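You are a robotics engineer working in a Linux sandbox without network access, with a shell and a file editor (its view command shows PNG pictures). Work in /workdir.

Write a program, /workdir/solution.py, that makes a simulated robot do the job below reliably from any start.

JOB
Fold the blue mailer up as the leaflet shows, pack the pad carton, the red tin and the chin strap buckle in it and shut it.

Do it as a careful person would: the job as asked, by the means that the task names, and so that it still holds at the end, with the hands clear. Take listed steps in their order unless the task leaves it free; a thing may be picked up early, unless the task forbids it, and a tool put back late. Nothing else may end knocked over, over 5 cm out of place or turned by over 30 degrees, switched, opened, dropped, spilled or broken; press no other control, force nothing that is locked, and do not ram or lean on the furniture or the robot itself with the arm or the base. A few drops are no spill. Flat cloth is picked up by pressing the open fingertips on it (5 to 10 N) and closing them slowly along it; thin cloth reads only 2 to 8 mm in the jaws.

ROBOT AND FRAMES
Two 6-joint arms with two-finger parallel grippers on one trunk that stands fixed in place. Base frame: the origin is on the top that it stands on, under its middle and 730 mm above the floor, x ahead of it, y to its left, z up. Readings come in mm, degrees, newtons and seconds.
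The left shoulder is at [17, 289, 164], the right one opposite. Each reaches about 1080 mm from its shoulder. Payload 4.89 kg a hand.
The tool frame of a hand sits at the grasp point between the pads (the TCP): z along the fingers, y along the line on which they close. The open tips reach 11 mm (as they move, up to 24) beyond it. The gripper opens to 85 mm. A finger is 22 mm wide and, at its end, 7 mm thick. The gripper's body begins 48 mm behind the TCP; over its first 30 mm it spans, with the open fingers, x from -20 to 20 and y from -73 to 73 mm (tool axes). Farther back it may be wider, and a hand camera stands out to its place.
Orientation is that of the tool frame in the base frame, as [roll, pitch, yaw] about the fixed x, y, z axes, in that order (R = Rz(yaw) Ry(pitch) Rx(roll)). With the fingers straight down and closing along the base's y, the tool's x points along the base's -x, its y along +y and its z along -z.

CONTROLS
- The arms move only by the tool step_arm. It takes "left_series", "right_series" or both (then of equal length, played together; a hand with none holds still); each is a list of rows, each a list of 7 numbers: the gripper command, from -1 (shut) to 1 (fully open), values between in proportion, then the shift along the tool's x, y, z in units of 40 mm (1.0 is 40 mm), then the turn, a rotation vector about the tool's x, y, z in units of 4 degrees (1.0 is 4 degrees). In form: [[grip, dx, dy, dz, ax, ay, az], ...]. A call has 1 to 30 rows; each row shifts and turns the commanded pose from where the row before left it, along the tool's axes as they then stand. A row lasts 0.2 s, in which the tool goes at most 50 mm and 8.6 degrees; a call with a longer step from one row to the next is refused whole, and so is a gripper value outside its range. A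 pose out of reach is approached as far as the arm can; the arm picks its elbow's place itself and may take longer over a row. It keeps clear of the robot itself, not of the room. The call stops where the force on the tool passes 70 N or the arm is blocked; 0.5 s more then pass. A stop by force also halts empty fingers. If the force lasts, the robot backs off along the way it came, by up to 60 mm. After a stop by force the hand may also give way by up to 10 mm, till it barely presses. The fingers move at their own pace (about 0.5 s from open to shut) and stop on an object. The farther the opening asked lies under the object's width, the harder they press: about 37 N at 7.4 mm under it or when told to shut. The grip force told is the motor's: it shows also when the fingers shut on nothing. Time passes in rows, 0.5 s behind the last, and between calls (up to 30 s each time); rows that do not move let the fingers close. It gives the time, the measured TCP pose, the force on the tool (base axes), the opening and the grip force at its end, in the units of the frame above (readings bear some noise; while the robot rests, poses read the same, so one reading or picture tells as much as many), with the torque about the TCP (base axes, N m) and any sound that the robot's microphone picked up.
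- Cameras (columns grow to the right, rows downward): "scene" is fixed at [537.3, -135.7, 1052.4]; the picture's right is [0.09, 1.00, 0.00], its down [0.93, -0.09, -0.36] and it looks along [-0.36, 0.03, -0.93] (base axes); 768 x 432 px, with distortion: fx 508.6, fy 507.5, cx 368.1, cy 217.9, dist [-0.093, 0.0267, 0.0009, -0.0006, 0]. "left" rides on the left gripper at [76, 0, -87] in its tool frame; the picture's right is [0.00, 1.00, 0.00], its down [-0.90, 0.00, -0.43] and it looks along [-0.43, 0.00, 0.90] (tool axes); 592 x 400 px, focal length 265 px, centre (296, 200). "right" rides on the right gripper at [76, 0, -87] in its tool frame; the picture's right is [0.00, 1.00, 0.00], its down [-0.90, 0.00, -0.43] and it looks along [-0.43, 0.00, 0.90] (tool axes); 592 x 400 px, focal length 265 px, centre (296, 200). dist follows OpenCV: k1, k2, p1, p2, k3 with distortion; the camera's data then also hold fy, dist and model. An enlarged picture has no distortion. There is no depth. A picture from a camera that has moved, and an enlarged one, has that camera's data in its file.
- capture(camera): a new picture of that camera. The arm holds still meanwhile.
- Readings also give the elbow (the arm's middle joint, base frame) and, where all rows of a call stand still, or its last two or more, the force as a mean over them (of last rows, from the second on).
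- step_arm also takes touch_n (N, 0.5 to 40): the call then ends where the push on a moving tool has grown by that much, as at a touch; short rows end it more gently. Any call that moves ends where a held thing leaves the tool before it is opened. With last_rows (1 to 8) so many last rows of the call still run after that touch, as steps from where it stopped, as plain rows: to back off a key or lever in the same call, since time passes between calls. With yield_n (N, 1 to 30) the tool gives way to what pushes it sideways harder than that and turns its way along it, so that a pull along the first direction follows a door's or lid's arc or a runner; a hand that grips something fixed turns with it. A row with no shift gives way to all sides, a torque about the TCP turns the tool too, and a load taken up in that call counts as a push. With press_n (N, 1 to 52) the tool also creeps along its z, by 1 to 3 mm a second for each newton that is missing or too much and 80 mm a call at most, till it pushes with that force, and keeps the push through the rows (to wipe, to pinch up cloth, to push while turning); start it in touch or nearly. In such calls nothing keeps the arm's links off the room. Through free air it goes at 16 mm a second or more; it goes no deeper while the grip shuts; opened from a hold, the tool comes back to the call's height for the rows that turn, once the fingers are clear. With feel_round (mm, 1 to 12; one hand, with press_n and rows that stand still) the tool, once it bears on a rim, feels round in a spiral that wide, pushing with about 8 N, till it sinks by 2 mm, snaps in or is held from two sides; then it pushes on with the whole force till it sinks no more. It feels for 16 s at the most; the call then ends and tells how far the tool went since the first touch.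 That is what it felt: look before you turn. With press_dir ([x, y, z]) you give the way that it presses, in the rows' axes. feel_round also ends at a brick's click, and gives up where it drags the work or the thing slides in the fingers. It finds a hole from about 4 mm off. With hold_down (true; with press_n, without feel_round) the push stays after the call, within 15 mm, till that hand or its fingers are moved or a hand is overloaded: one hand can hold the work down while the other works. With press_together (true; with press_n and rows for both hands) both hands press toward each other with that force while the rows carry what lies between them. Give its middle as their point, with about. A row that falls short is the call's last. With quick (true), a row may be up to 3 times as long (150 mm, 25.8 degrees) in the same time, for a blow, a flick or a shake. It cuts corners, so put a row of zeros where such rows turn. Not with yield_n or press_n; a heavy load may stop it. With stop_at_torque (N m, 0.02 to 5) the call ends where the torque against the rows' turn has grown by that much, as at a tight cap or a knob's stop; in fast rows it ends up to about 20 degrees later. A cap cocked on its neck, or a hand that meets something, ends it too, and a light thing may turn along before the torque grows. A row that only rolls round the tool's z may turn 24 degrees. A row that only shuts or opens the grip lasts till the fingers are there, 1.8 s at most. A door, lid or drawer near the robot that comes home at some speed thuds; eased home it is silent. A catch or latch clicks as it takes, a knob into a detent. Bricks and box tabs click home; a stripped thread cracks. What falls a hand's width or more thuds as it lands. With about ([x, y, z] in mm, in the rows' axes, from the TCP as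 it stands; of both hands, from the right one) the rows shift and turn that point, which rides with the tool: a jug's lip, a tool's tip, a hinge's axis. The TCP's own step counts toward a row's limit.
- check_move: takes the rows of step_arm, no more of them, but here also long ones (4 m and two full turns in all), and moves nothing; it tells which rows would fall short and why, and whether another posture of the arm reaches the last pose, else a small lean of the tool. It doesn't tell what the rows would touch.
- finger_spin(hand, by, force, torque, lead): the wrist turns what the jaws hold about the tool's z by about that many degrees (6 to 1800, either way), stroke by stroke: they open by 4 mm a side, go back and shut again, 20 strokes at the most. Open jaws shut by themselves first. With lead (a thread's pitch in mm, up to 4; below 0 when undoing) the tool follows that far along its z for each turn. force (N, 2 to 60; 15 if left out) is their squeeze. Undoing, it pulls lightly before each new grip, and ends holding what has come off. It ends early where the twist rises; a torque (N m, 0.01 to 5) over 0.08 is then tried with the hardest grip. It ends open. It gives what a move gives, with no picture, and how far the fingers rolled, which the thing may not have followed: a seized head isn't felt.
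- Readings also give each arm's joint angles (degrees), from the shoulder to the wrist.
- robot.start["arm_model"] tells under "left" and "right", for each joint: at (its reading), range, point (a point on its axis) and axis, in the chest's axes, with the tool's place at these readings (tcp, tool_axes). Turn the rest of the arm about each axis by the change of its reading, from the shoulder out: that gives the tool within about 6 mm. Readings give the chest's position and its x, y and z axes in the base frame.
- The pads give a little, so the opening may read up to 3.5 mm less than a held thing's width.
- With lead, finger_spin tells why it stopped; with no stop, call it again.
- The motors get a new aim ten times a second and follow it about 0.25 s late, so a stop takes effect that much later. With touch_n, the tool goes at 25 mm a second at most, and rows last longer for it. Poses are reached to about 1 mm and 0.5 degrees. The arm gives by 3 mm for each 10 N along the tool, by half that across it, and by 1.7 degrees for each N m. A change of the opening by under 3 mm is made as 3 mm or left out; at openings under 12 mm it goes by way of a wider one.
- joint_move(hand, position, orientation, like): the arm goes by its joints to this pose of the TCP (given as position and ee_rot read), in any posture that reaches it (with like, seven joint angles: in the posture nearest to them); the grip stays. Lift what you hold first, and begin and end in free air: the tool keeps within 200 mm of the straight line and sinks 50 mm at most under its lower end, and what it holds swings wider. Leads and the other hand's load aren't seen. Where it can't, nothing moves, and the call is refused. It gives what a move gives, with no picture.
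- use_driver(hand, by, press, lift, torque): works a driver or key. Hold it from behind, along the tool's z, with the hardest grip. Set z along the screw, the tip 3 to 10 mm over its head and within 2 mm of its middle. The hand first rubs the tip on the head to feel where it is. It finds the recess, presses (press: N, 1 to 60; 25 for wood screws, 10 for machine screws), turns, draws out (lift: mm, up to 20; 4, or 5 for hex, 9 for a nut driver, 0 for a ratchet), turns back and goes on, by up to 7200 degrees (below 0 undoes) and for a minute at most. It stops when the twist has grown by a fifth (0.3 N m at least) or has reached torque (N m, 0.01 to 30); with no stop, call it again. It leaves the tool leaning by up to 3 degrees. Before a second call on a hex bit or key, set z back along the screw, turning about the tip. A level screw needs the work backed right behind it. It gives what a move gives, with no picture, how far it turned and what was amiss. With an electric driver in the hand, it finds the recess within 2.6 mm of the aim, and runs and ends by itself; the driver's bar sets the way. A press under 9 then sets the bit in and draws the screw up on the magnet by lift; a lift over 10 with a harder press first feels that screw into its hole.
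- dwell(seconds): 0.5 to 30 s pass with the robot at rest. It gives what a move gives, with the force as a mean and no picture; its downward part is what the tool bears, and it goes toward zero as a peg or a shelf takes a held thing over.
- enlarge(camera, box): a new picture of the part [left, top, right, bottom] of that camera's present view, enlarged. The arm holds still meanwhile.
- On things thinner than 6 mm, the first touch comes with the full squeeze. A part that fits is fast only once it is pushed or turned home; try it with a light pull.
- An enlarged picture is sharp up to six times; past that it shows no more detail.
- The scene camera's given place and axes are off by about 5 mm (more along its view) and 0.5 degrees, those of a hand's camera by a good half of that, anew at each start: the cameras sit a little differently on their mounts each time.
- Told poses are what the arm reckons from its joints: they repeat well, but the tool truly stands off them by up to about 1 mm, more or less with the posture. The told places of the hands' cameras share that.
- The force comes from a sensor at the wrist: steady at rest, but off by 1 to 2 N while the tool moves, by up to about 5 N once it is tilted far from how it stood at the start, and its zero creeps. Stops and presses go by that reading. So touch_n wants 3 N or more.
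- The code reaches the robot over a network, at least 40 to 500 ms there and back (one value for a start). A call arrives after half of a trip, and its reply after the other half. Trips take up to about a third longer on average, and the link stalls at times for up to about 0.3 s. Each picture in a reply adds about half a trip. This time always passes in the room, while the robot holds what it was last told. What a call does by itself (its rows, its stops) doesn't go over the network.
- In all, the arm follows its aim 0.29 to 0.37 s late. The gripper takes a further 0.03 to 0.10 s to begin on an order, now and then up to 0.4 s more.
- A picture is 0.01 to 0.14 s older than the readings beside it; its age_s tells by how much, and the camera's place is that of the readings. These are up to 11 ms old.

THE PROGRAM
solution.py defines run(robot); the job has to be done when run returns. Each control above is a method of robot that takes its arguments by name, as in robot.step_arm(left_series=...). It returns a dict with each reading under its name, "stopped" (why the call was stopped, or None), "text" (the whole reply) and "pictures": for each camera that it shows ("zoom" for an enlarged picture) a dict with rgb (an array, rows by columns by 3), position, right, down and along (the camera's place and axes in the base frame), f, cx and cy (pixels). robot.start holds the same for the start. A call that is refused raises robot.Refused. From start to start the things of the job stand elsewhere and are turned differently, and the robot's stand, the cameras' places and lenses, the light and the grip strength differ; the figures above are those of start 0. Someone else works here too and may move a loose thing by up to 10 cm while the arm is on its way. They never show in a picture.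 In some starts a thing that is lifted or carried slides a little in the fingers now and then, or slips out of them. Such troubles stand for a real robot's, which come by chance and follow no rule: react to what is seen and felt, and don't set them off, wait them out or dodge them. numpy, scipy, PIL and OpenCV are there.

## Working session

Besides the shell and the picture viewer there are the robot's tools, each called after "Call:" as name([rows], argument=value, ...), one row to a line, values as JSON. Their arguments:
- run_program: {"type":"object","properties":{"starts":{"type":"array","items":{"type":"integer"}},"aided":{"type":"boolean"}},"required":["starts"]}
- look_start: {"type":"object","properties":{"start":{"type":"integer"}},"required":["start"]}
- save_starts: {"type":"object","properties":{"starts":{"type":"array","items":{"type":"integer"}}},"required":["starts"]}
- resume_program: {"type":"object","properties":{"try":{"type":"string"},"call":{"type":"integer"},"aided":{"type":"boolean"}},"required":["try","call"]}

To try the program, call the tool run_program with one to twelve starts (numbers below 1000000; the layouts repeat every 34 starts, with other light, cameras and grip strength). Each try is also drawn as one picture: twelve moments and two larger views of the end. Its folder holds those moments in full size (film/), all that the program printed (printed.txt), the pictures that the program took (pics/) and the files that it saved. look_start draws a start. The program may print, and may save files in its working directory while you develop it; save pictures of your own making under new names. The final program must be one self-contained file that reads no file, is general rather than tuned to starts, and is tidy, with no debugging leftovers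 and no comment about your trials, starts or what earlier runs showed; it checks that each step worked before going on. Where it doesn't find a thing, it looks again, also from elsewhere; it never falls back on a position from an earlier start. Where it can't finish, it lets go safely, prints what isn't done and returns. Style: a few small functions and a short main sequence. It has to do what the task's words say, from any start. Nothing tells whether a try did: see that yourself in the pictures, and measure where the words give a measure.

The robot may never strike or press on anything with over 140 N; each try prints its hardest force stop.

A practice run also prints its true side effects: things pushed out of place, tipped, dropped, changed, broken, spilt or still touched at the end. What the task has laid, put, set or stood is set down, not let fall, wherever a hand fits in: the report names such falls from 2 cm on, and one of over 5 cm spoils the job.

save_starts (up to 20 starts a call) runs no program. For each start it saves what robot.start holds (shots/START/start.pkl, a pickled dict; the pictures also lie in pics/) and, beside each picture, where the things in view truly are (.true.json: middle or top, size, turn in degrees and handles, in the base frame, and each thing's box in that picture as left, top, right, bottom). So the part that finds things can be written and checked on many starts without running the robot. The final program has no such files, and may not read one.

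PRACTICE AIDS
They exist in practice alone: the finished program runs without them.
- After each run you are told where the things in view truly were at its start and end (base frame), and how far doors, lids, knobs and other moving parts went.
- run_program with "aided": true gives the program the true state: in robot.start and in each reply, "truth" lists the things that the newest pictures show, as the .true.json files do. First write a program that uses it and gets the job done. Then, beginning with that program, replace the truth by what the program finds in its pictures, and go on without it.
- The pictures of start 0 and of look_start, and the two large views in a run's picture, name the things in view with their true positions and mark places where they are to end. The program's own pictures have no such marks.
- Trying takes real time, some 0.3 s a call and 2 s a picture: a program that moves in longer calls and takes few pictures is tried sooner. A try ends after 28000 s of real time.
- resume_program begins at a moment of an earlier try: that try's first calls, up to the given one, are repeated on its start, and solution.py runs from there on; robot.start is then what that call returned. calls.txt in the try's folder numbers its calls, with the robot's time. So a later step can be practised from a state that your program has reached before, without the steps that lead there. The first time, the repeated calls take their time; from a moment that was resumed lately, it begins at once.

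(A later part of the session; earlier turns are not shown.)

```bash
cd /workdir; cat dev/items.py dev/lid.py
```

```text
LIFT = A([0, 0, 24, 0, 0])


class Item:
    """A thing to pack: its size, that of its plain body, its colour as a whole and one that it shows somewhere."""

    def __init__(self, name, length, width, body=None, colour=None, mark=None, slot=None):
        self.name, self.length, self.width, self.body, self.colour, self.mark = name, length, width, body, colour, mark
        self.slot, self.round, self.c, self.yaw = slot, length == width, None, 0

    def hand(self):
        return HANDS[int(self.c[1] < -60)]

    def outline(self, centre, yaw, size=None):
        corners = [(cos(a), sin(a), 0) for a in range(0, 360, 20)] if self.round else [(1, 1, 0), (-1, 1, 0), (-1, -1, 0), (1, -1, 0)]
        return A(corners) * (size or (self.length, self.width, 0)) / 2 @ rot(Z, yaw).T + [*centre[:2], 0]


def locate(view, item, area, edge):
    """Score, place and yaw of an item's best match within an area (x from, to, y from, to)."""
    def find(area, z, step, shape, yaws, ring):
        points = grid(area[0] - 72, area[1] + 72, area[2] - 72, area[3] + 72, z, step)
        (shade, seen), (marks, _) = (view.plan(getattr(view, colour), points) for colour in (item.colour, item.mark))
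        weight = ramp(cv2.blur(marks * seen, (60 // step,) * 2), 0, .008) * np.pad(seen[72 // step:-72 // step, 72 // step:-72 // step], 72 // step)
        floor = seen & (points[..., 0] > edge)
        shade[floor] += (.5 - shade[floor]) * shade[floor].sum() / (floor.sum() + 1)
        return match(np.where(seen, shade, .5), points, lambda yaw: [shape(yaw)], [0] if item.round else yaws, ring, weight)
    def silhouette(yaw):
        foot = item.outline((x, y), yaw, item.body)
        return np.vstack([foot, view.shadow(foot + item.body[2] * Z, 0)]) - [x, y, 0]
    _, (x, y), yaw = find(area, 8, 4, lambda yaw: item.outline((0, 0), yaw), range(0, 180, 15), 14)
    return find((x - 16, x + 16, y - 16, y + 16), 0, 1, silhouette, yaw + np.arange(-20, 21, 1.5), 6)


def grip(pose, gap=0):
    """The waypoint for a pose: x, y, height of the item's foot, the camera's heading, the hand's lean that way."""
    x, y, z, heading, tilt = pose
    way = rot(Z, heading) @ X
    return A([x, y, z + 4.5 + 11 * sin(abs(tilt))]), lean(way, tilt, way), gap


def swing(hand, *poses):
    """The poses on a way that curves round the arm's own foot."""
    x0, y0, _ = SHOULDER[hand]
    def polar(x, y, z, heading, tilt):
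        angle = np.degrees(np.arctan2(y - y0, x - x0))
        return angle, np.hypot(x - x0, y - y0), z, wrap(heading - angle, -150 * SIGN[hand]), tilt
    steps = [polar(*poses[0])]
    for pose in poses[1:]:
        n = 2 + int(np.max(np.abs(np.subtract(polar(*pose), steps[-1])) / [8, 40, 40, 14, 14]))
        steps += list(np.linspace(steps[-1], polar(*pose), n)[1:])
    return [A([x0 + r * cos(a), y0 + r * sin(a), z, a + turn, tilt]) for a, r, z, turn, tilt in steps]


def balls(*rods):
    """Centres and radii of balls strung along rods (end, end, radius)."""
    return np.vstack([np.column_stack([np.linspace(a, b, 9), [radius] * 9]) for a, b, radius in rods])


def apart(a, b):
    return (cdist(a[:, :3], b[:, :3]) - a[:, 3:] - b[:, 3]).min()


def elbow_room(hand, point, edge, standing=np.zeros((1, 4))):
    """How far (mm) the arm at a waypoint keeps from itself, its joints' ends, the pole, the wall, the vice and what stands."""
    (tip, R, _), sign, shoulder = point, SIGN[hand], SHOULDER[hand]
    wrist, ahead = tip - 260 * R[:, 2], rot(Z, bearing(hand, tip, R)) @ X
    across = np.cross(ahead, Z) * sign
    link = unit(np.cross(across, R[:, 2])) * sign
    out, up = (wrist - 100 * link - shoulder) @ np.column_stack([ahead, Z])
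    bend = np.degrees(np.arccos(np.clip((out ** 2 + up ** 2 - 425 ** 2 - 392 ** 2) / (2 * 425 * 392), -1, 1)))
    rise = np.degrees(np.arctan2(out, up) - np.arctan2(392 * sin(bend), 425 + 392 * cos(bend)))
    elbow = shoulder + 425 * (ahead * sin(rise) + Z * cos(rise))
    roll = np.degrees(np.arctan2(R[:, 1] @ link, -R[:, 0] @ link))
    on = lambda x, y, z: tip + R @ A([x, y, z])
    near = balls((shoulder - 150 * Z, shoulder, 95), (shoulder, shoulder + 150 * across, 84),
                 (shoulder + 138 * across, elbow + 138 * across, 86))
    far = balls((wrist - 100 * link - 162 * across, wrist - 100 * link - 70 * across, 42), (wrist - 20 * link, wrist + 40 * link, 42),
                (wrist, on(0, 0, -123), 40), (on(0, -50, -86), on(0, 50, -86), 28), (on(0, -25, -12), on(0, 25, -12), 21),
                (on(40, 0, -138), on(78, 0, -110), 21), (on(-48, 0, -148), on(-48, 0, -128), 20))
    room = balls((0 * Z, 70 * Z, 60), (0 * Z, 400 * Z, 25), ([edge - 55, 378, 216], [edge + 115, 378, 216], 10),
                 ([edge - 20, 460, 230], [edge + 80, 460, 230], 50), ([-100, -170, 100], [-100, 170, 100], 10))
    behind = min(elbow[0], (elbow + 150 * across)[0]) - 85 - (edge - 700)
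    jaws = balls((on(0, -45, -45), on(0, 45, -45), 22), (on(-25, 0, -5), on(25, 0, -5), 26))
    return min(apart(near, far[18:]), apart(far, room), apart(np.vstack([far[27:], jaws]), standing), behind, 6 * (159 - bend), 5 * (bend - 15), 3 * (170 - abs(roll)))


def slack(hand, pose, box):
    return elbow_room(hand, grip(pose), box.edge, box.standing)


def gate(hand, edge):
    """The pose beside the folding place by which a hand leaves for its side of the table and returns."""
    return A([edge - 150, 85, 120, 198, 15] if hand == 'left' else [edge - 75, -215, 120, 198, 15])


def porch(hand, edge):
    """Where a hand comes down to the gate's height with its elbow clear of the wall."""
    return gate(hand, edge) + A([60, -60, 0, 0, 0]) * (hand == 'right')


def backed(pose, mm):
    tip, R, _ = grip(pose)
    return pose - [*(R[:, 2] * mm), 0, 0]


def holds(item):
    """Poses and widths by which to take an item, the best first and by one end last. Only the first kind fits into the box."""
    turns = range(0, 360, 20) if item.round else (0, 180, 90, 270)
    found = [(A([*item.c, 0, item.yaw + turn, tilt]), item.length if turn % 180 else item.width)
             for tilt in (15, 25, 35, -35, -45) for turn in turns]
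    ends = [(pose - [*rot(Z, pose[3]) @ X * (item.length - width) * .6, 0, 0], width) for pose, width in found if pose[4] == -45]
    return sorted(found, key=lambda hold: abs(hold[0][4]) + 40 * (hold[1] > item.width)) + ends


def finger_room(pose, width, others):
    """How far the open fingers keep from other items."""
    tip, R, _ = grip(pose)
    fingers = [tip + side * R[:, 1] * (width / 2 + 12) + along * rot(Z, pose[3]) @ X for side in (-1, 1) for along in (-11, 0, 20)]
    gaps = [-cv2.pointPolygonTest(o.outline(o.c, o.yaw)[:, :2].astype('f4'), tuple(f[:2]), True) for o in others for f in fingers]
    return 2 * min(gaps, default=99)


def free_floor(shapes):
    """Gives a function that tells how far an outline keeps from these outlines, seen from above."""
    cell = lambda points: np.clip(np.round(points[:, :2] / 4 + [75, 190]).astype(np.int32), 0, [249, 379])
    free = np.ones((380, 250), np.uint8)
    for shape in shapes:
        cv2.fillPoly(free, [cell(shape)], 0)
    far = np.minimum(cv2.distanceTransform(free, cv2.DIST_L2, 5).T, 99) * 4
    return lambda outline: far[tuple(cell(np.vstack([outline, (outline + np.roll(outline, 1, 0)) / 2])).T)].min()


def best(options, rating, enough):
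    """The first option that is rated well enough, or else the best one; with its rating."""
    rated = [(-99, 1, None)]
    for option in options:
        rated.append((rating(option), -len(rated), option))
        if rated[-1][0] >= enough:
            break
    return max(rated)[::2]


def roomiest(hand, box, points, enough):
    return best(points, lambda point: elbow_room(hand, point, box.edge), enough)[1]


def way_slack(hand, box, *poses):
    return min(slack(hand, pose, box) for pose in swing(hand, *poses))


def access(hand, box, pose):
    """The slack in a pose and on the way from it to the gate."""
    there = slack(hand, pose, box)
    return there if there < -20 else way_slack(hand, box, pose, backed(pose, 90), gate(hand, box.edge))


def choose_rest(item, pose, width, others, far, box, packing):
    """Where to set a held item down: out of the way, or else where it can be gripped anew for packing."""
    hand, near = item.hand(), free_floor([o.outline(o.c, o.yaw) for o in others])
    turns = range(0, 360, 60) if item.round else (0, 180) if width == item.width else (90, 270)
    def rating(to):
        outline = item.outline(to, item.yaw + to[3] - pose[3])
        if far(outline) < 16 or near(outline) < 36 or outline[:, 0].max() > box.edge - 15 or slack(hand, to, box) < 7:
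            return -99
        if packing and all(access(hand, box, A([*to[:3], to[3] + turn, 15])) < 12 for turn in turns):
            return -99
        return min(way_slack(hand, box, pose + LIFT, to + LIFT), access(hand, box, to))
    options = [A([x, y * SIGN[hand], 0, pose[3] + turn, pose[4]])
               for x in np.arange(box.edge - 55, 5, -20) for y in range(140, 461, 20) for turn in range(-150, 181, 30)]
    aim = gate(hand, box.edge) if packing else pose
    options.sort(key=lambda to: np.hypot(*(to - aim)[:2]) + abs(to[3] - pose[3]) / 2)
    return best(options, rating, min(7, slack(hand, pose + LIFT, box) - 2))


def choose_hold(item, others, far, box, packing):
    """A hold that the arm can reach, and the place of rest that it leads to: none if it leads straight into the box."""
    points = rim_points(box)[::5]
    box.standing = np.vstack([np.insert(points[points[:, 2] > 20], 3, 2, axis=1), [0, 0, 0, 0]])
    rating = lambda hold: min(finger_room(*hold, others), access(item.hand(), box, hold[0]))
    ranked = sorted([(min(rating(hold), 7), hold) for hold in holds(item)], key=lambda rated: -rated[0])
    for room, (pose, width) in ranked:
        if packing and room > 3 and pose[4] == 15 and width == item.width:
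            return pose, width, None
    for room, (pose, width) in ranked[:8]:
        way, to = choose_rest(item, pose, width, others, far, box, packing)
        if way > min(room, 5) - 4 and room > -14:
            return pose, width, to
    raise Failed(f'the {item.name} is out of reach')


def follow(arms, hand, gap, *poses, **options):
    return arms.go(hand, *[grip(pose, gap) for pose in swing(hand, *poses)], **options)


def find_item(box, item, views, area):
    score, place, yaw = max((locate(view, item, area, box.edge) for view in views), key=lambda found: found[0])
    log('  find',item.name,round(score,2),place,yaw)
    if score > .38:
        item.c, item.yaw = place, yaw
    return score > .38


def spot(arms, box, hand, item, centre, reach):
    return find_item(box, item, [picture(arms, hand)], np.repeat(centre[:2], 2) + reach * A([-1, 1, -1, 1]))


def search(arms, box, item, views=()):
    """Finds an item anywhere on the table, in the pictures given or in new ones from other places."""
    for attempt in range(3):
        if find_item(box, item, views or survey(arms, attempt + 1), (-30, box.edge, -530, 530)):
            return
        views = ()
    raise Failed(f'the {item.name} is nowhere to be seen')


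def holding(arms, hand, width):
    return -12 < arms.opening(hand) - width < 4


def take(arms, box, item, hand, pose, width):
    """Looks at an item again from close by and grips it; gives the pose, or None if the plan has to be made anew."""
    gap, was = min(width + 24, 85), (item.c, item.yaw)
    stand_off(arms, other(hand))
    travel(arms, hand, grip(porch(hand, box.edge), gap), HIGH)
    follow(arms, hand, gap, porch(hand, box.edge), gate(hand, box.edge), backed(pose, 90), backed(pose, 90))
    if not spot(arms, box, hand, item, item.c, 120):
        item.c = None
        return None
    shift, turn = item.c - was[0], 0 if item.round else wrap(2 * (item.yaw - was[1])) / 2
    if np.hypot(*shift) > 12 or abs(turn) > 12:
        return None
    pose = pose + [*shift, 0, turn, 0]
    arms.go(hand, grip(backed(pose, 70), gap), grip(backed(pose, 32), gap), mm=20)
    if not arms.go(hand, grip(pose, gap), mm=5, touch_n=6):
        arms.go(hand, *[grip(pose, width - 16)] * 3)
        show(arms,box,f"gripped {arms.now[hand+'_finger_force']}",hand[0])
        if holding(arms, hand, width):
            arms.laden.add(hand)
            return pose
    arms.go(hand, *[arms.here(hand, gap=gap)] * 2, grip(backed(pose, 90), gap), mm=20)


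def set_down(arms, hand, width, play, *poses):
    """Carries the held item along the poses and lowers it at the last till it touches; tells whether it got there."""
    to = poses[-1]
    follow(arms, hand, width - 16, *poses[:-1], to + LIFT, mm=30)
    arrived = holding(arms, hand, width)
    if arrived:
        arms.go(hand, grip(to + LIFT / 2, width - 16), mm=15)
        arms.go(hand, grip(to - LIFT / 6, width - 16), mm=2, touch_n=5)
        log('   set',arms.tip(hand),arms.opening(hand))
        arms.go(hand, *[arms.here(hand, Z * .5, min(width + play, 85))] * 3)
    arms.laden.discard(hand)
    arms.go(hand, *[grip(backed(to, mm), arms.gap[hand]) for mm in (30, 90, 90)], mm=20)
    return arrived


def push_aside(arms, box, hand, item):
    """Pushes an item towards a side wall, to make room for the next. The lean keeps the wrist off the lid."""
    u, v, end = item.slot
    side, behind = np.sign(end - u), item.width / 2 + 7.5
    at = lambda u, aside: box.at([u, v, 11], lean(aside * side * X - Y, 15 * np.hypot(1, aside), -Y))
    start = at(u - side * (behind + 7), .6)
    arms.go(hand, *[drawn_back(start, mm) for mm in (90, 90, 25)], mm=20)
    if not arms.go(hand, start, mm=5, touch_n=6):
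        show(arms,box,'push from',hand[0])
        arms.go(hand, at(end - side * behind, .1), start, mm=8)
    arms.go(hand, drawn_back(start, 90), mm=20)


def put_in(arms, box, item, hand, pose):
    """Sets an item down where the hand fits into the box, then pushes it to its place."""
    inside = lambda u, v, z: A([*(box.c + box.R @ [u, v, 0])[:2], z, box.yaw - 90, 15])
    u, v, end = item.slot
    if set_down(arms, hand, item.width, 8, pose, backed(pose, 90), gate(hand, box.edge), inside(u, v - 22, 95), inside(u, v, 3)) and end != u:
        push_aside(arms, box, hand, item)


def handle(arms, box, item, others, far, packing):
    """One go at moving an item: out of the way, or into the box. Tells whether it was seen afterwards."""
    hand = item.hand()
    pose, width, to = choose_hold(item, others, far, box, packing)
    log('hold',item.name,pose,width,to)
    held = take(arms, box, item, hand, pose, width)
    if held is not None and to is None:
        put_in(arms, box, item, hand, held)
        return find_item(box, item, [look(arms, box, hand)], np.repeat(box.c[:2], 2) + [-110, 110, -110, 110])
    seen = item.c is not None
    if held is not None:
        set_down(arms, hand, width, 20, held, held + LIFT, to)
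        seen, pose = spot(arms, box, hand, item, to, 120), to
    follow(arms, hand, arms.gap[hand], backed(pose, 90), gate(hand, box.edge), porch(hand, box.edge))
    return seen


def move_item(arms, box, item, others, far, packing):
    """Handles an item and finds it again, whatever happens."""
    if not attempt(arms, handle, box, item, others, far, packing):
        persist(arms, look, box, 'right')
        persist(arms, search, box, item)


def clear_way(arms, box, items):
    """Moves the items out of the area that the blank sweeps on its way to the folding place."""
    start, end = box.c[:2], box.stand()
    far = free_floor([shape for t in np.linspace(0, 1, 6) for shape in outlines(start + t * (end - start), box.yaw, {})] +
                     [shape for yaw in np.arange(box.yaw, -73, -5) for shape in outlines(end, yaw, {'front': 85})])
    for _ in range(12):
        in_way = [item for item in items if far(item.outline(item.c, item.yaw)) < 10]
        if not in_way:
            return
        move_item(arms, box, in_way[0], [item for item in items if item is not in_way[0]], far, False)
    raise Failed('the way for the mailer is not clear')


def pack(arms, box, item, others):
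    for _ in range(8):
        persist(arms, settle, box)
        move_item(arms, box, item, others, free_floor([Item('box', 330, 260).outline(box.c, box.yaw)]), True)
        log('   in box at',(item.c - box.c[:2]) @ box.R[:2, :2],wrap(item.yaw-box.yaw))
        if (np.abs((item.c - box.c[:2]) @ box.R[:2, :2]) < [75, 45]).all():
            return
    raise Failed(f'the {item.name} is not in the box')


def lid_point(lid, tuck=0, reach=0, off=0):
    """A point of the tuck, by the lid's angle from upright, the tuck's own and the way along and off it."""
    way = lambda angle: Z * cos(angle) - Y * sin(angle)
    return A([0, 58.3, 63.8]) + 110.8 * way(lid) + reach * way(lid + tuck) + off * way(lid + tuck - 90)


def present(arms, box, side):
    """One hand turns a side of the box to the other hand and holds the box there."""
    hand = box.hand(side)
    stand_off(arms, hand)
    turn_box(arms, box, other(hand), box.stand(lid=True), -58 if side > 0 else -128)
    arms.press(other(hand), -Z, 8, *[arms.here(other(hand))] * 5, hold_down=True)
    look(arms, box, hand)


def fold_tuck(arms, box, side):
    """Takes the tuck by its end and turns it over."""
    hand = box.hand(side)
    def at(angle, gap=0):
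        return box.at(lid_point(-2, angle, 21) + side * 52 * X, rot(X, angle - 2) @ tool(-side * X * cos(18) - Z * sin(18), Z), gap)
    present(arms, box, side)
    travel(arms, hand, drawn_back(at(0, 30), 70), 240)
    arms.go(hand, at(0, 30), mm=20)
    arms.go(hand, at(0), at(0)); show(arms,box,'tuck gripped',hand[0])
    arms.go(hand, *[at(a) for a in range(10, 121, 10)], deg=5); show(arms,box,'tuck top',hand[0])
    arms.wait(3)
    arms.go(hand, *[at(a) for a in range(110, 69, -10)], deg=5)
    arms.go(hand, *[at(70, 25)] * 3, drawn_back(at(70, 25), 110), mm=20)


def fold_wing(arms, box, side):
    """Sweeps a wing round with one finger and squeezes it against the lid, which the other backs."""
    hand, R = box.hand(side), tool(-side * X * cos(30) - Z * sin(30), Z)
    def at(out, ahead, gap=50):
        """The waypoint by the leading finger's pad, measured from the wing's crease."""
        return box.at(A([side * (82.4 + out), 60.5 - ahead + gap / 2, 120]) - 11 * R[:, 0], R, gap)
    arc = lambda a: at(40 * cos(a) + 1.5 * sin(a), 40 * sin(a) - 7.5 * (a < 90) - 1.5 * cos(a))
    present(arms, box, side)
    travel(arms, hand, at(36, -22), HIGH)
    arms.go(hand, *[arc(a) for a in (0, 15, 30, 45, 60, 70, 85, 95, 110, 125)], at(-42, 33, 38), mm=6); show(arms,box,'wing',hand[0])
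    arms.go(hand, *[at(-42, 19, 20.5)] * 3)
    arms.wait(4); show(arms,box,'wing top',hand[0])
    arms.go(hand, at(-42, 33, 38), at(-42, 33, 38), arc(125), arc(110), at(15, 40), above(at(20, 40), 200), mm=12)


def shut_lid(arms, box, side):
    """One finger pushes the lid down while the other leads the tuck in behind the front wall."""
    hand, R = box.hand(side), tool(-Z, side * X)
    def at(lid, tuck, behind, clear=0):
        rear, front = lid_point(lid, 0, -behind, 1.5), lid_point(lid, tuck, 28, 1.5)
        return box.at((rear + front) / 2 + side * 15 * X, tool(np.cross(X, front - rear), side * X), np.linalg.norm(front - rear) + clear)
    top = lambda lid: box.at(lid_point(lid, 0, -20, 1.5) + side * 15 * X - 25 * Y, R, 50)
    for wing in (-1, 1):
        if box.seen['wing', wing] < 86:
            fold_wing(arms, box, wing)
    stand_off(arms, hand)
    if abs(box.yaw + 76) > 5:
        turn_box(arms, box, other(hand), box.stand(lid=True), -76)
    look(arms, box, other(hand))
    hold(arms, other(hand), box.at([-side * 98, -15, 70], lean(-side * X, 18, -side * X)), 35); show(arms,box,'ridge held')
    look(arms, box, hand)
    if min(box.seen['wing', wing] for wing in (-1, 1)) < 86:
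        raise Failed('a wing stands out')
    travel(arms, hand, drawn_back(at(-2, 67, 12, 14), 25), 240)
    arms.go(hand, drawn_back(at(-2, 67, 12, 14), 3), mm=6); show(arms,box,'over',hand[0])
    way = ((5, 70, 12), (15, 72, 14), (30, 80, 18), (42, 92, 22), (52, 106, 26), (58, 114, 28), (64, 112, 26), (69, 107, 23), (73, 101, 20))
    box.angles = {**box.angles, 'lid': 13}
    if arms.go(hand, *[at(*p) for p in way], top(73), top(80), top(87), mm=5, deg=4, touch_n=14):
        raise Failed('the lid meets something')
    show(arms,box,'down',hand[0])
    arms.go(hand, above(top(87), 110))
    arms.go(hand, *[box.at([side * 15, -42, z], R) for z in (110, 110, 76)], mm=10)
    for newtons in (6, 12):
        arms.press(hand, -Z, newtons, *[arms.here(hand)] * 10); show(arms,box,'pressed',hand[0])
    leave(arms, hand, 15 * Z, 70 * Z)
```

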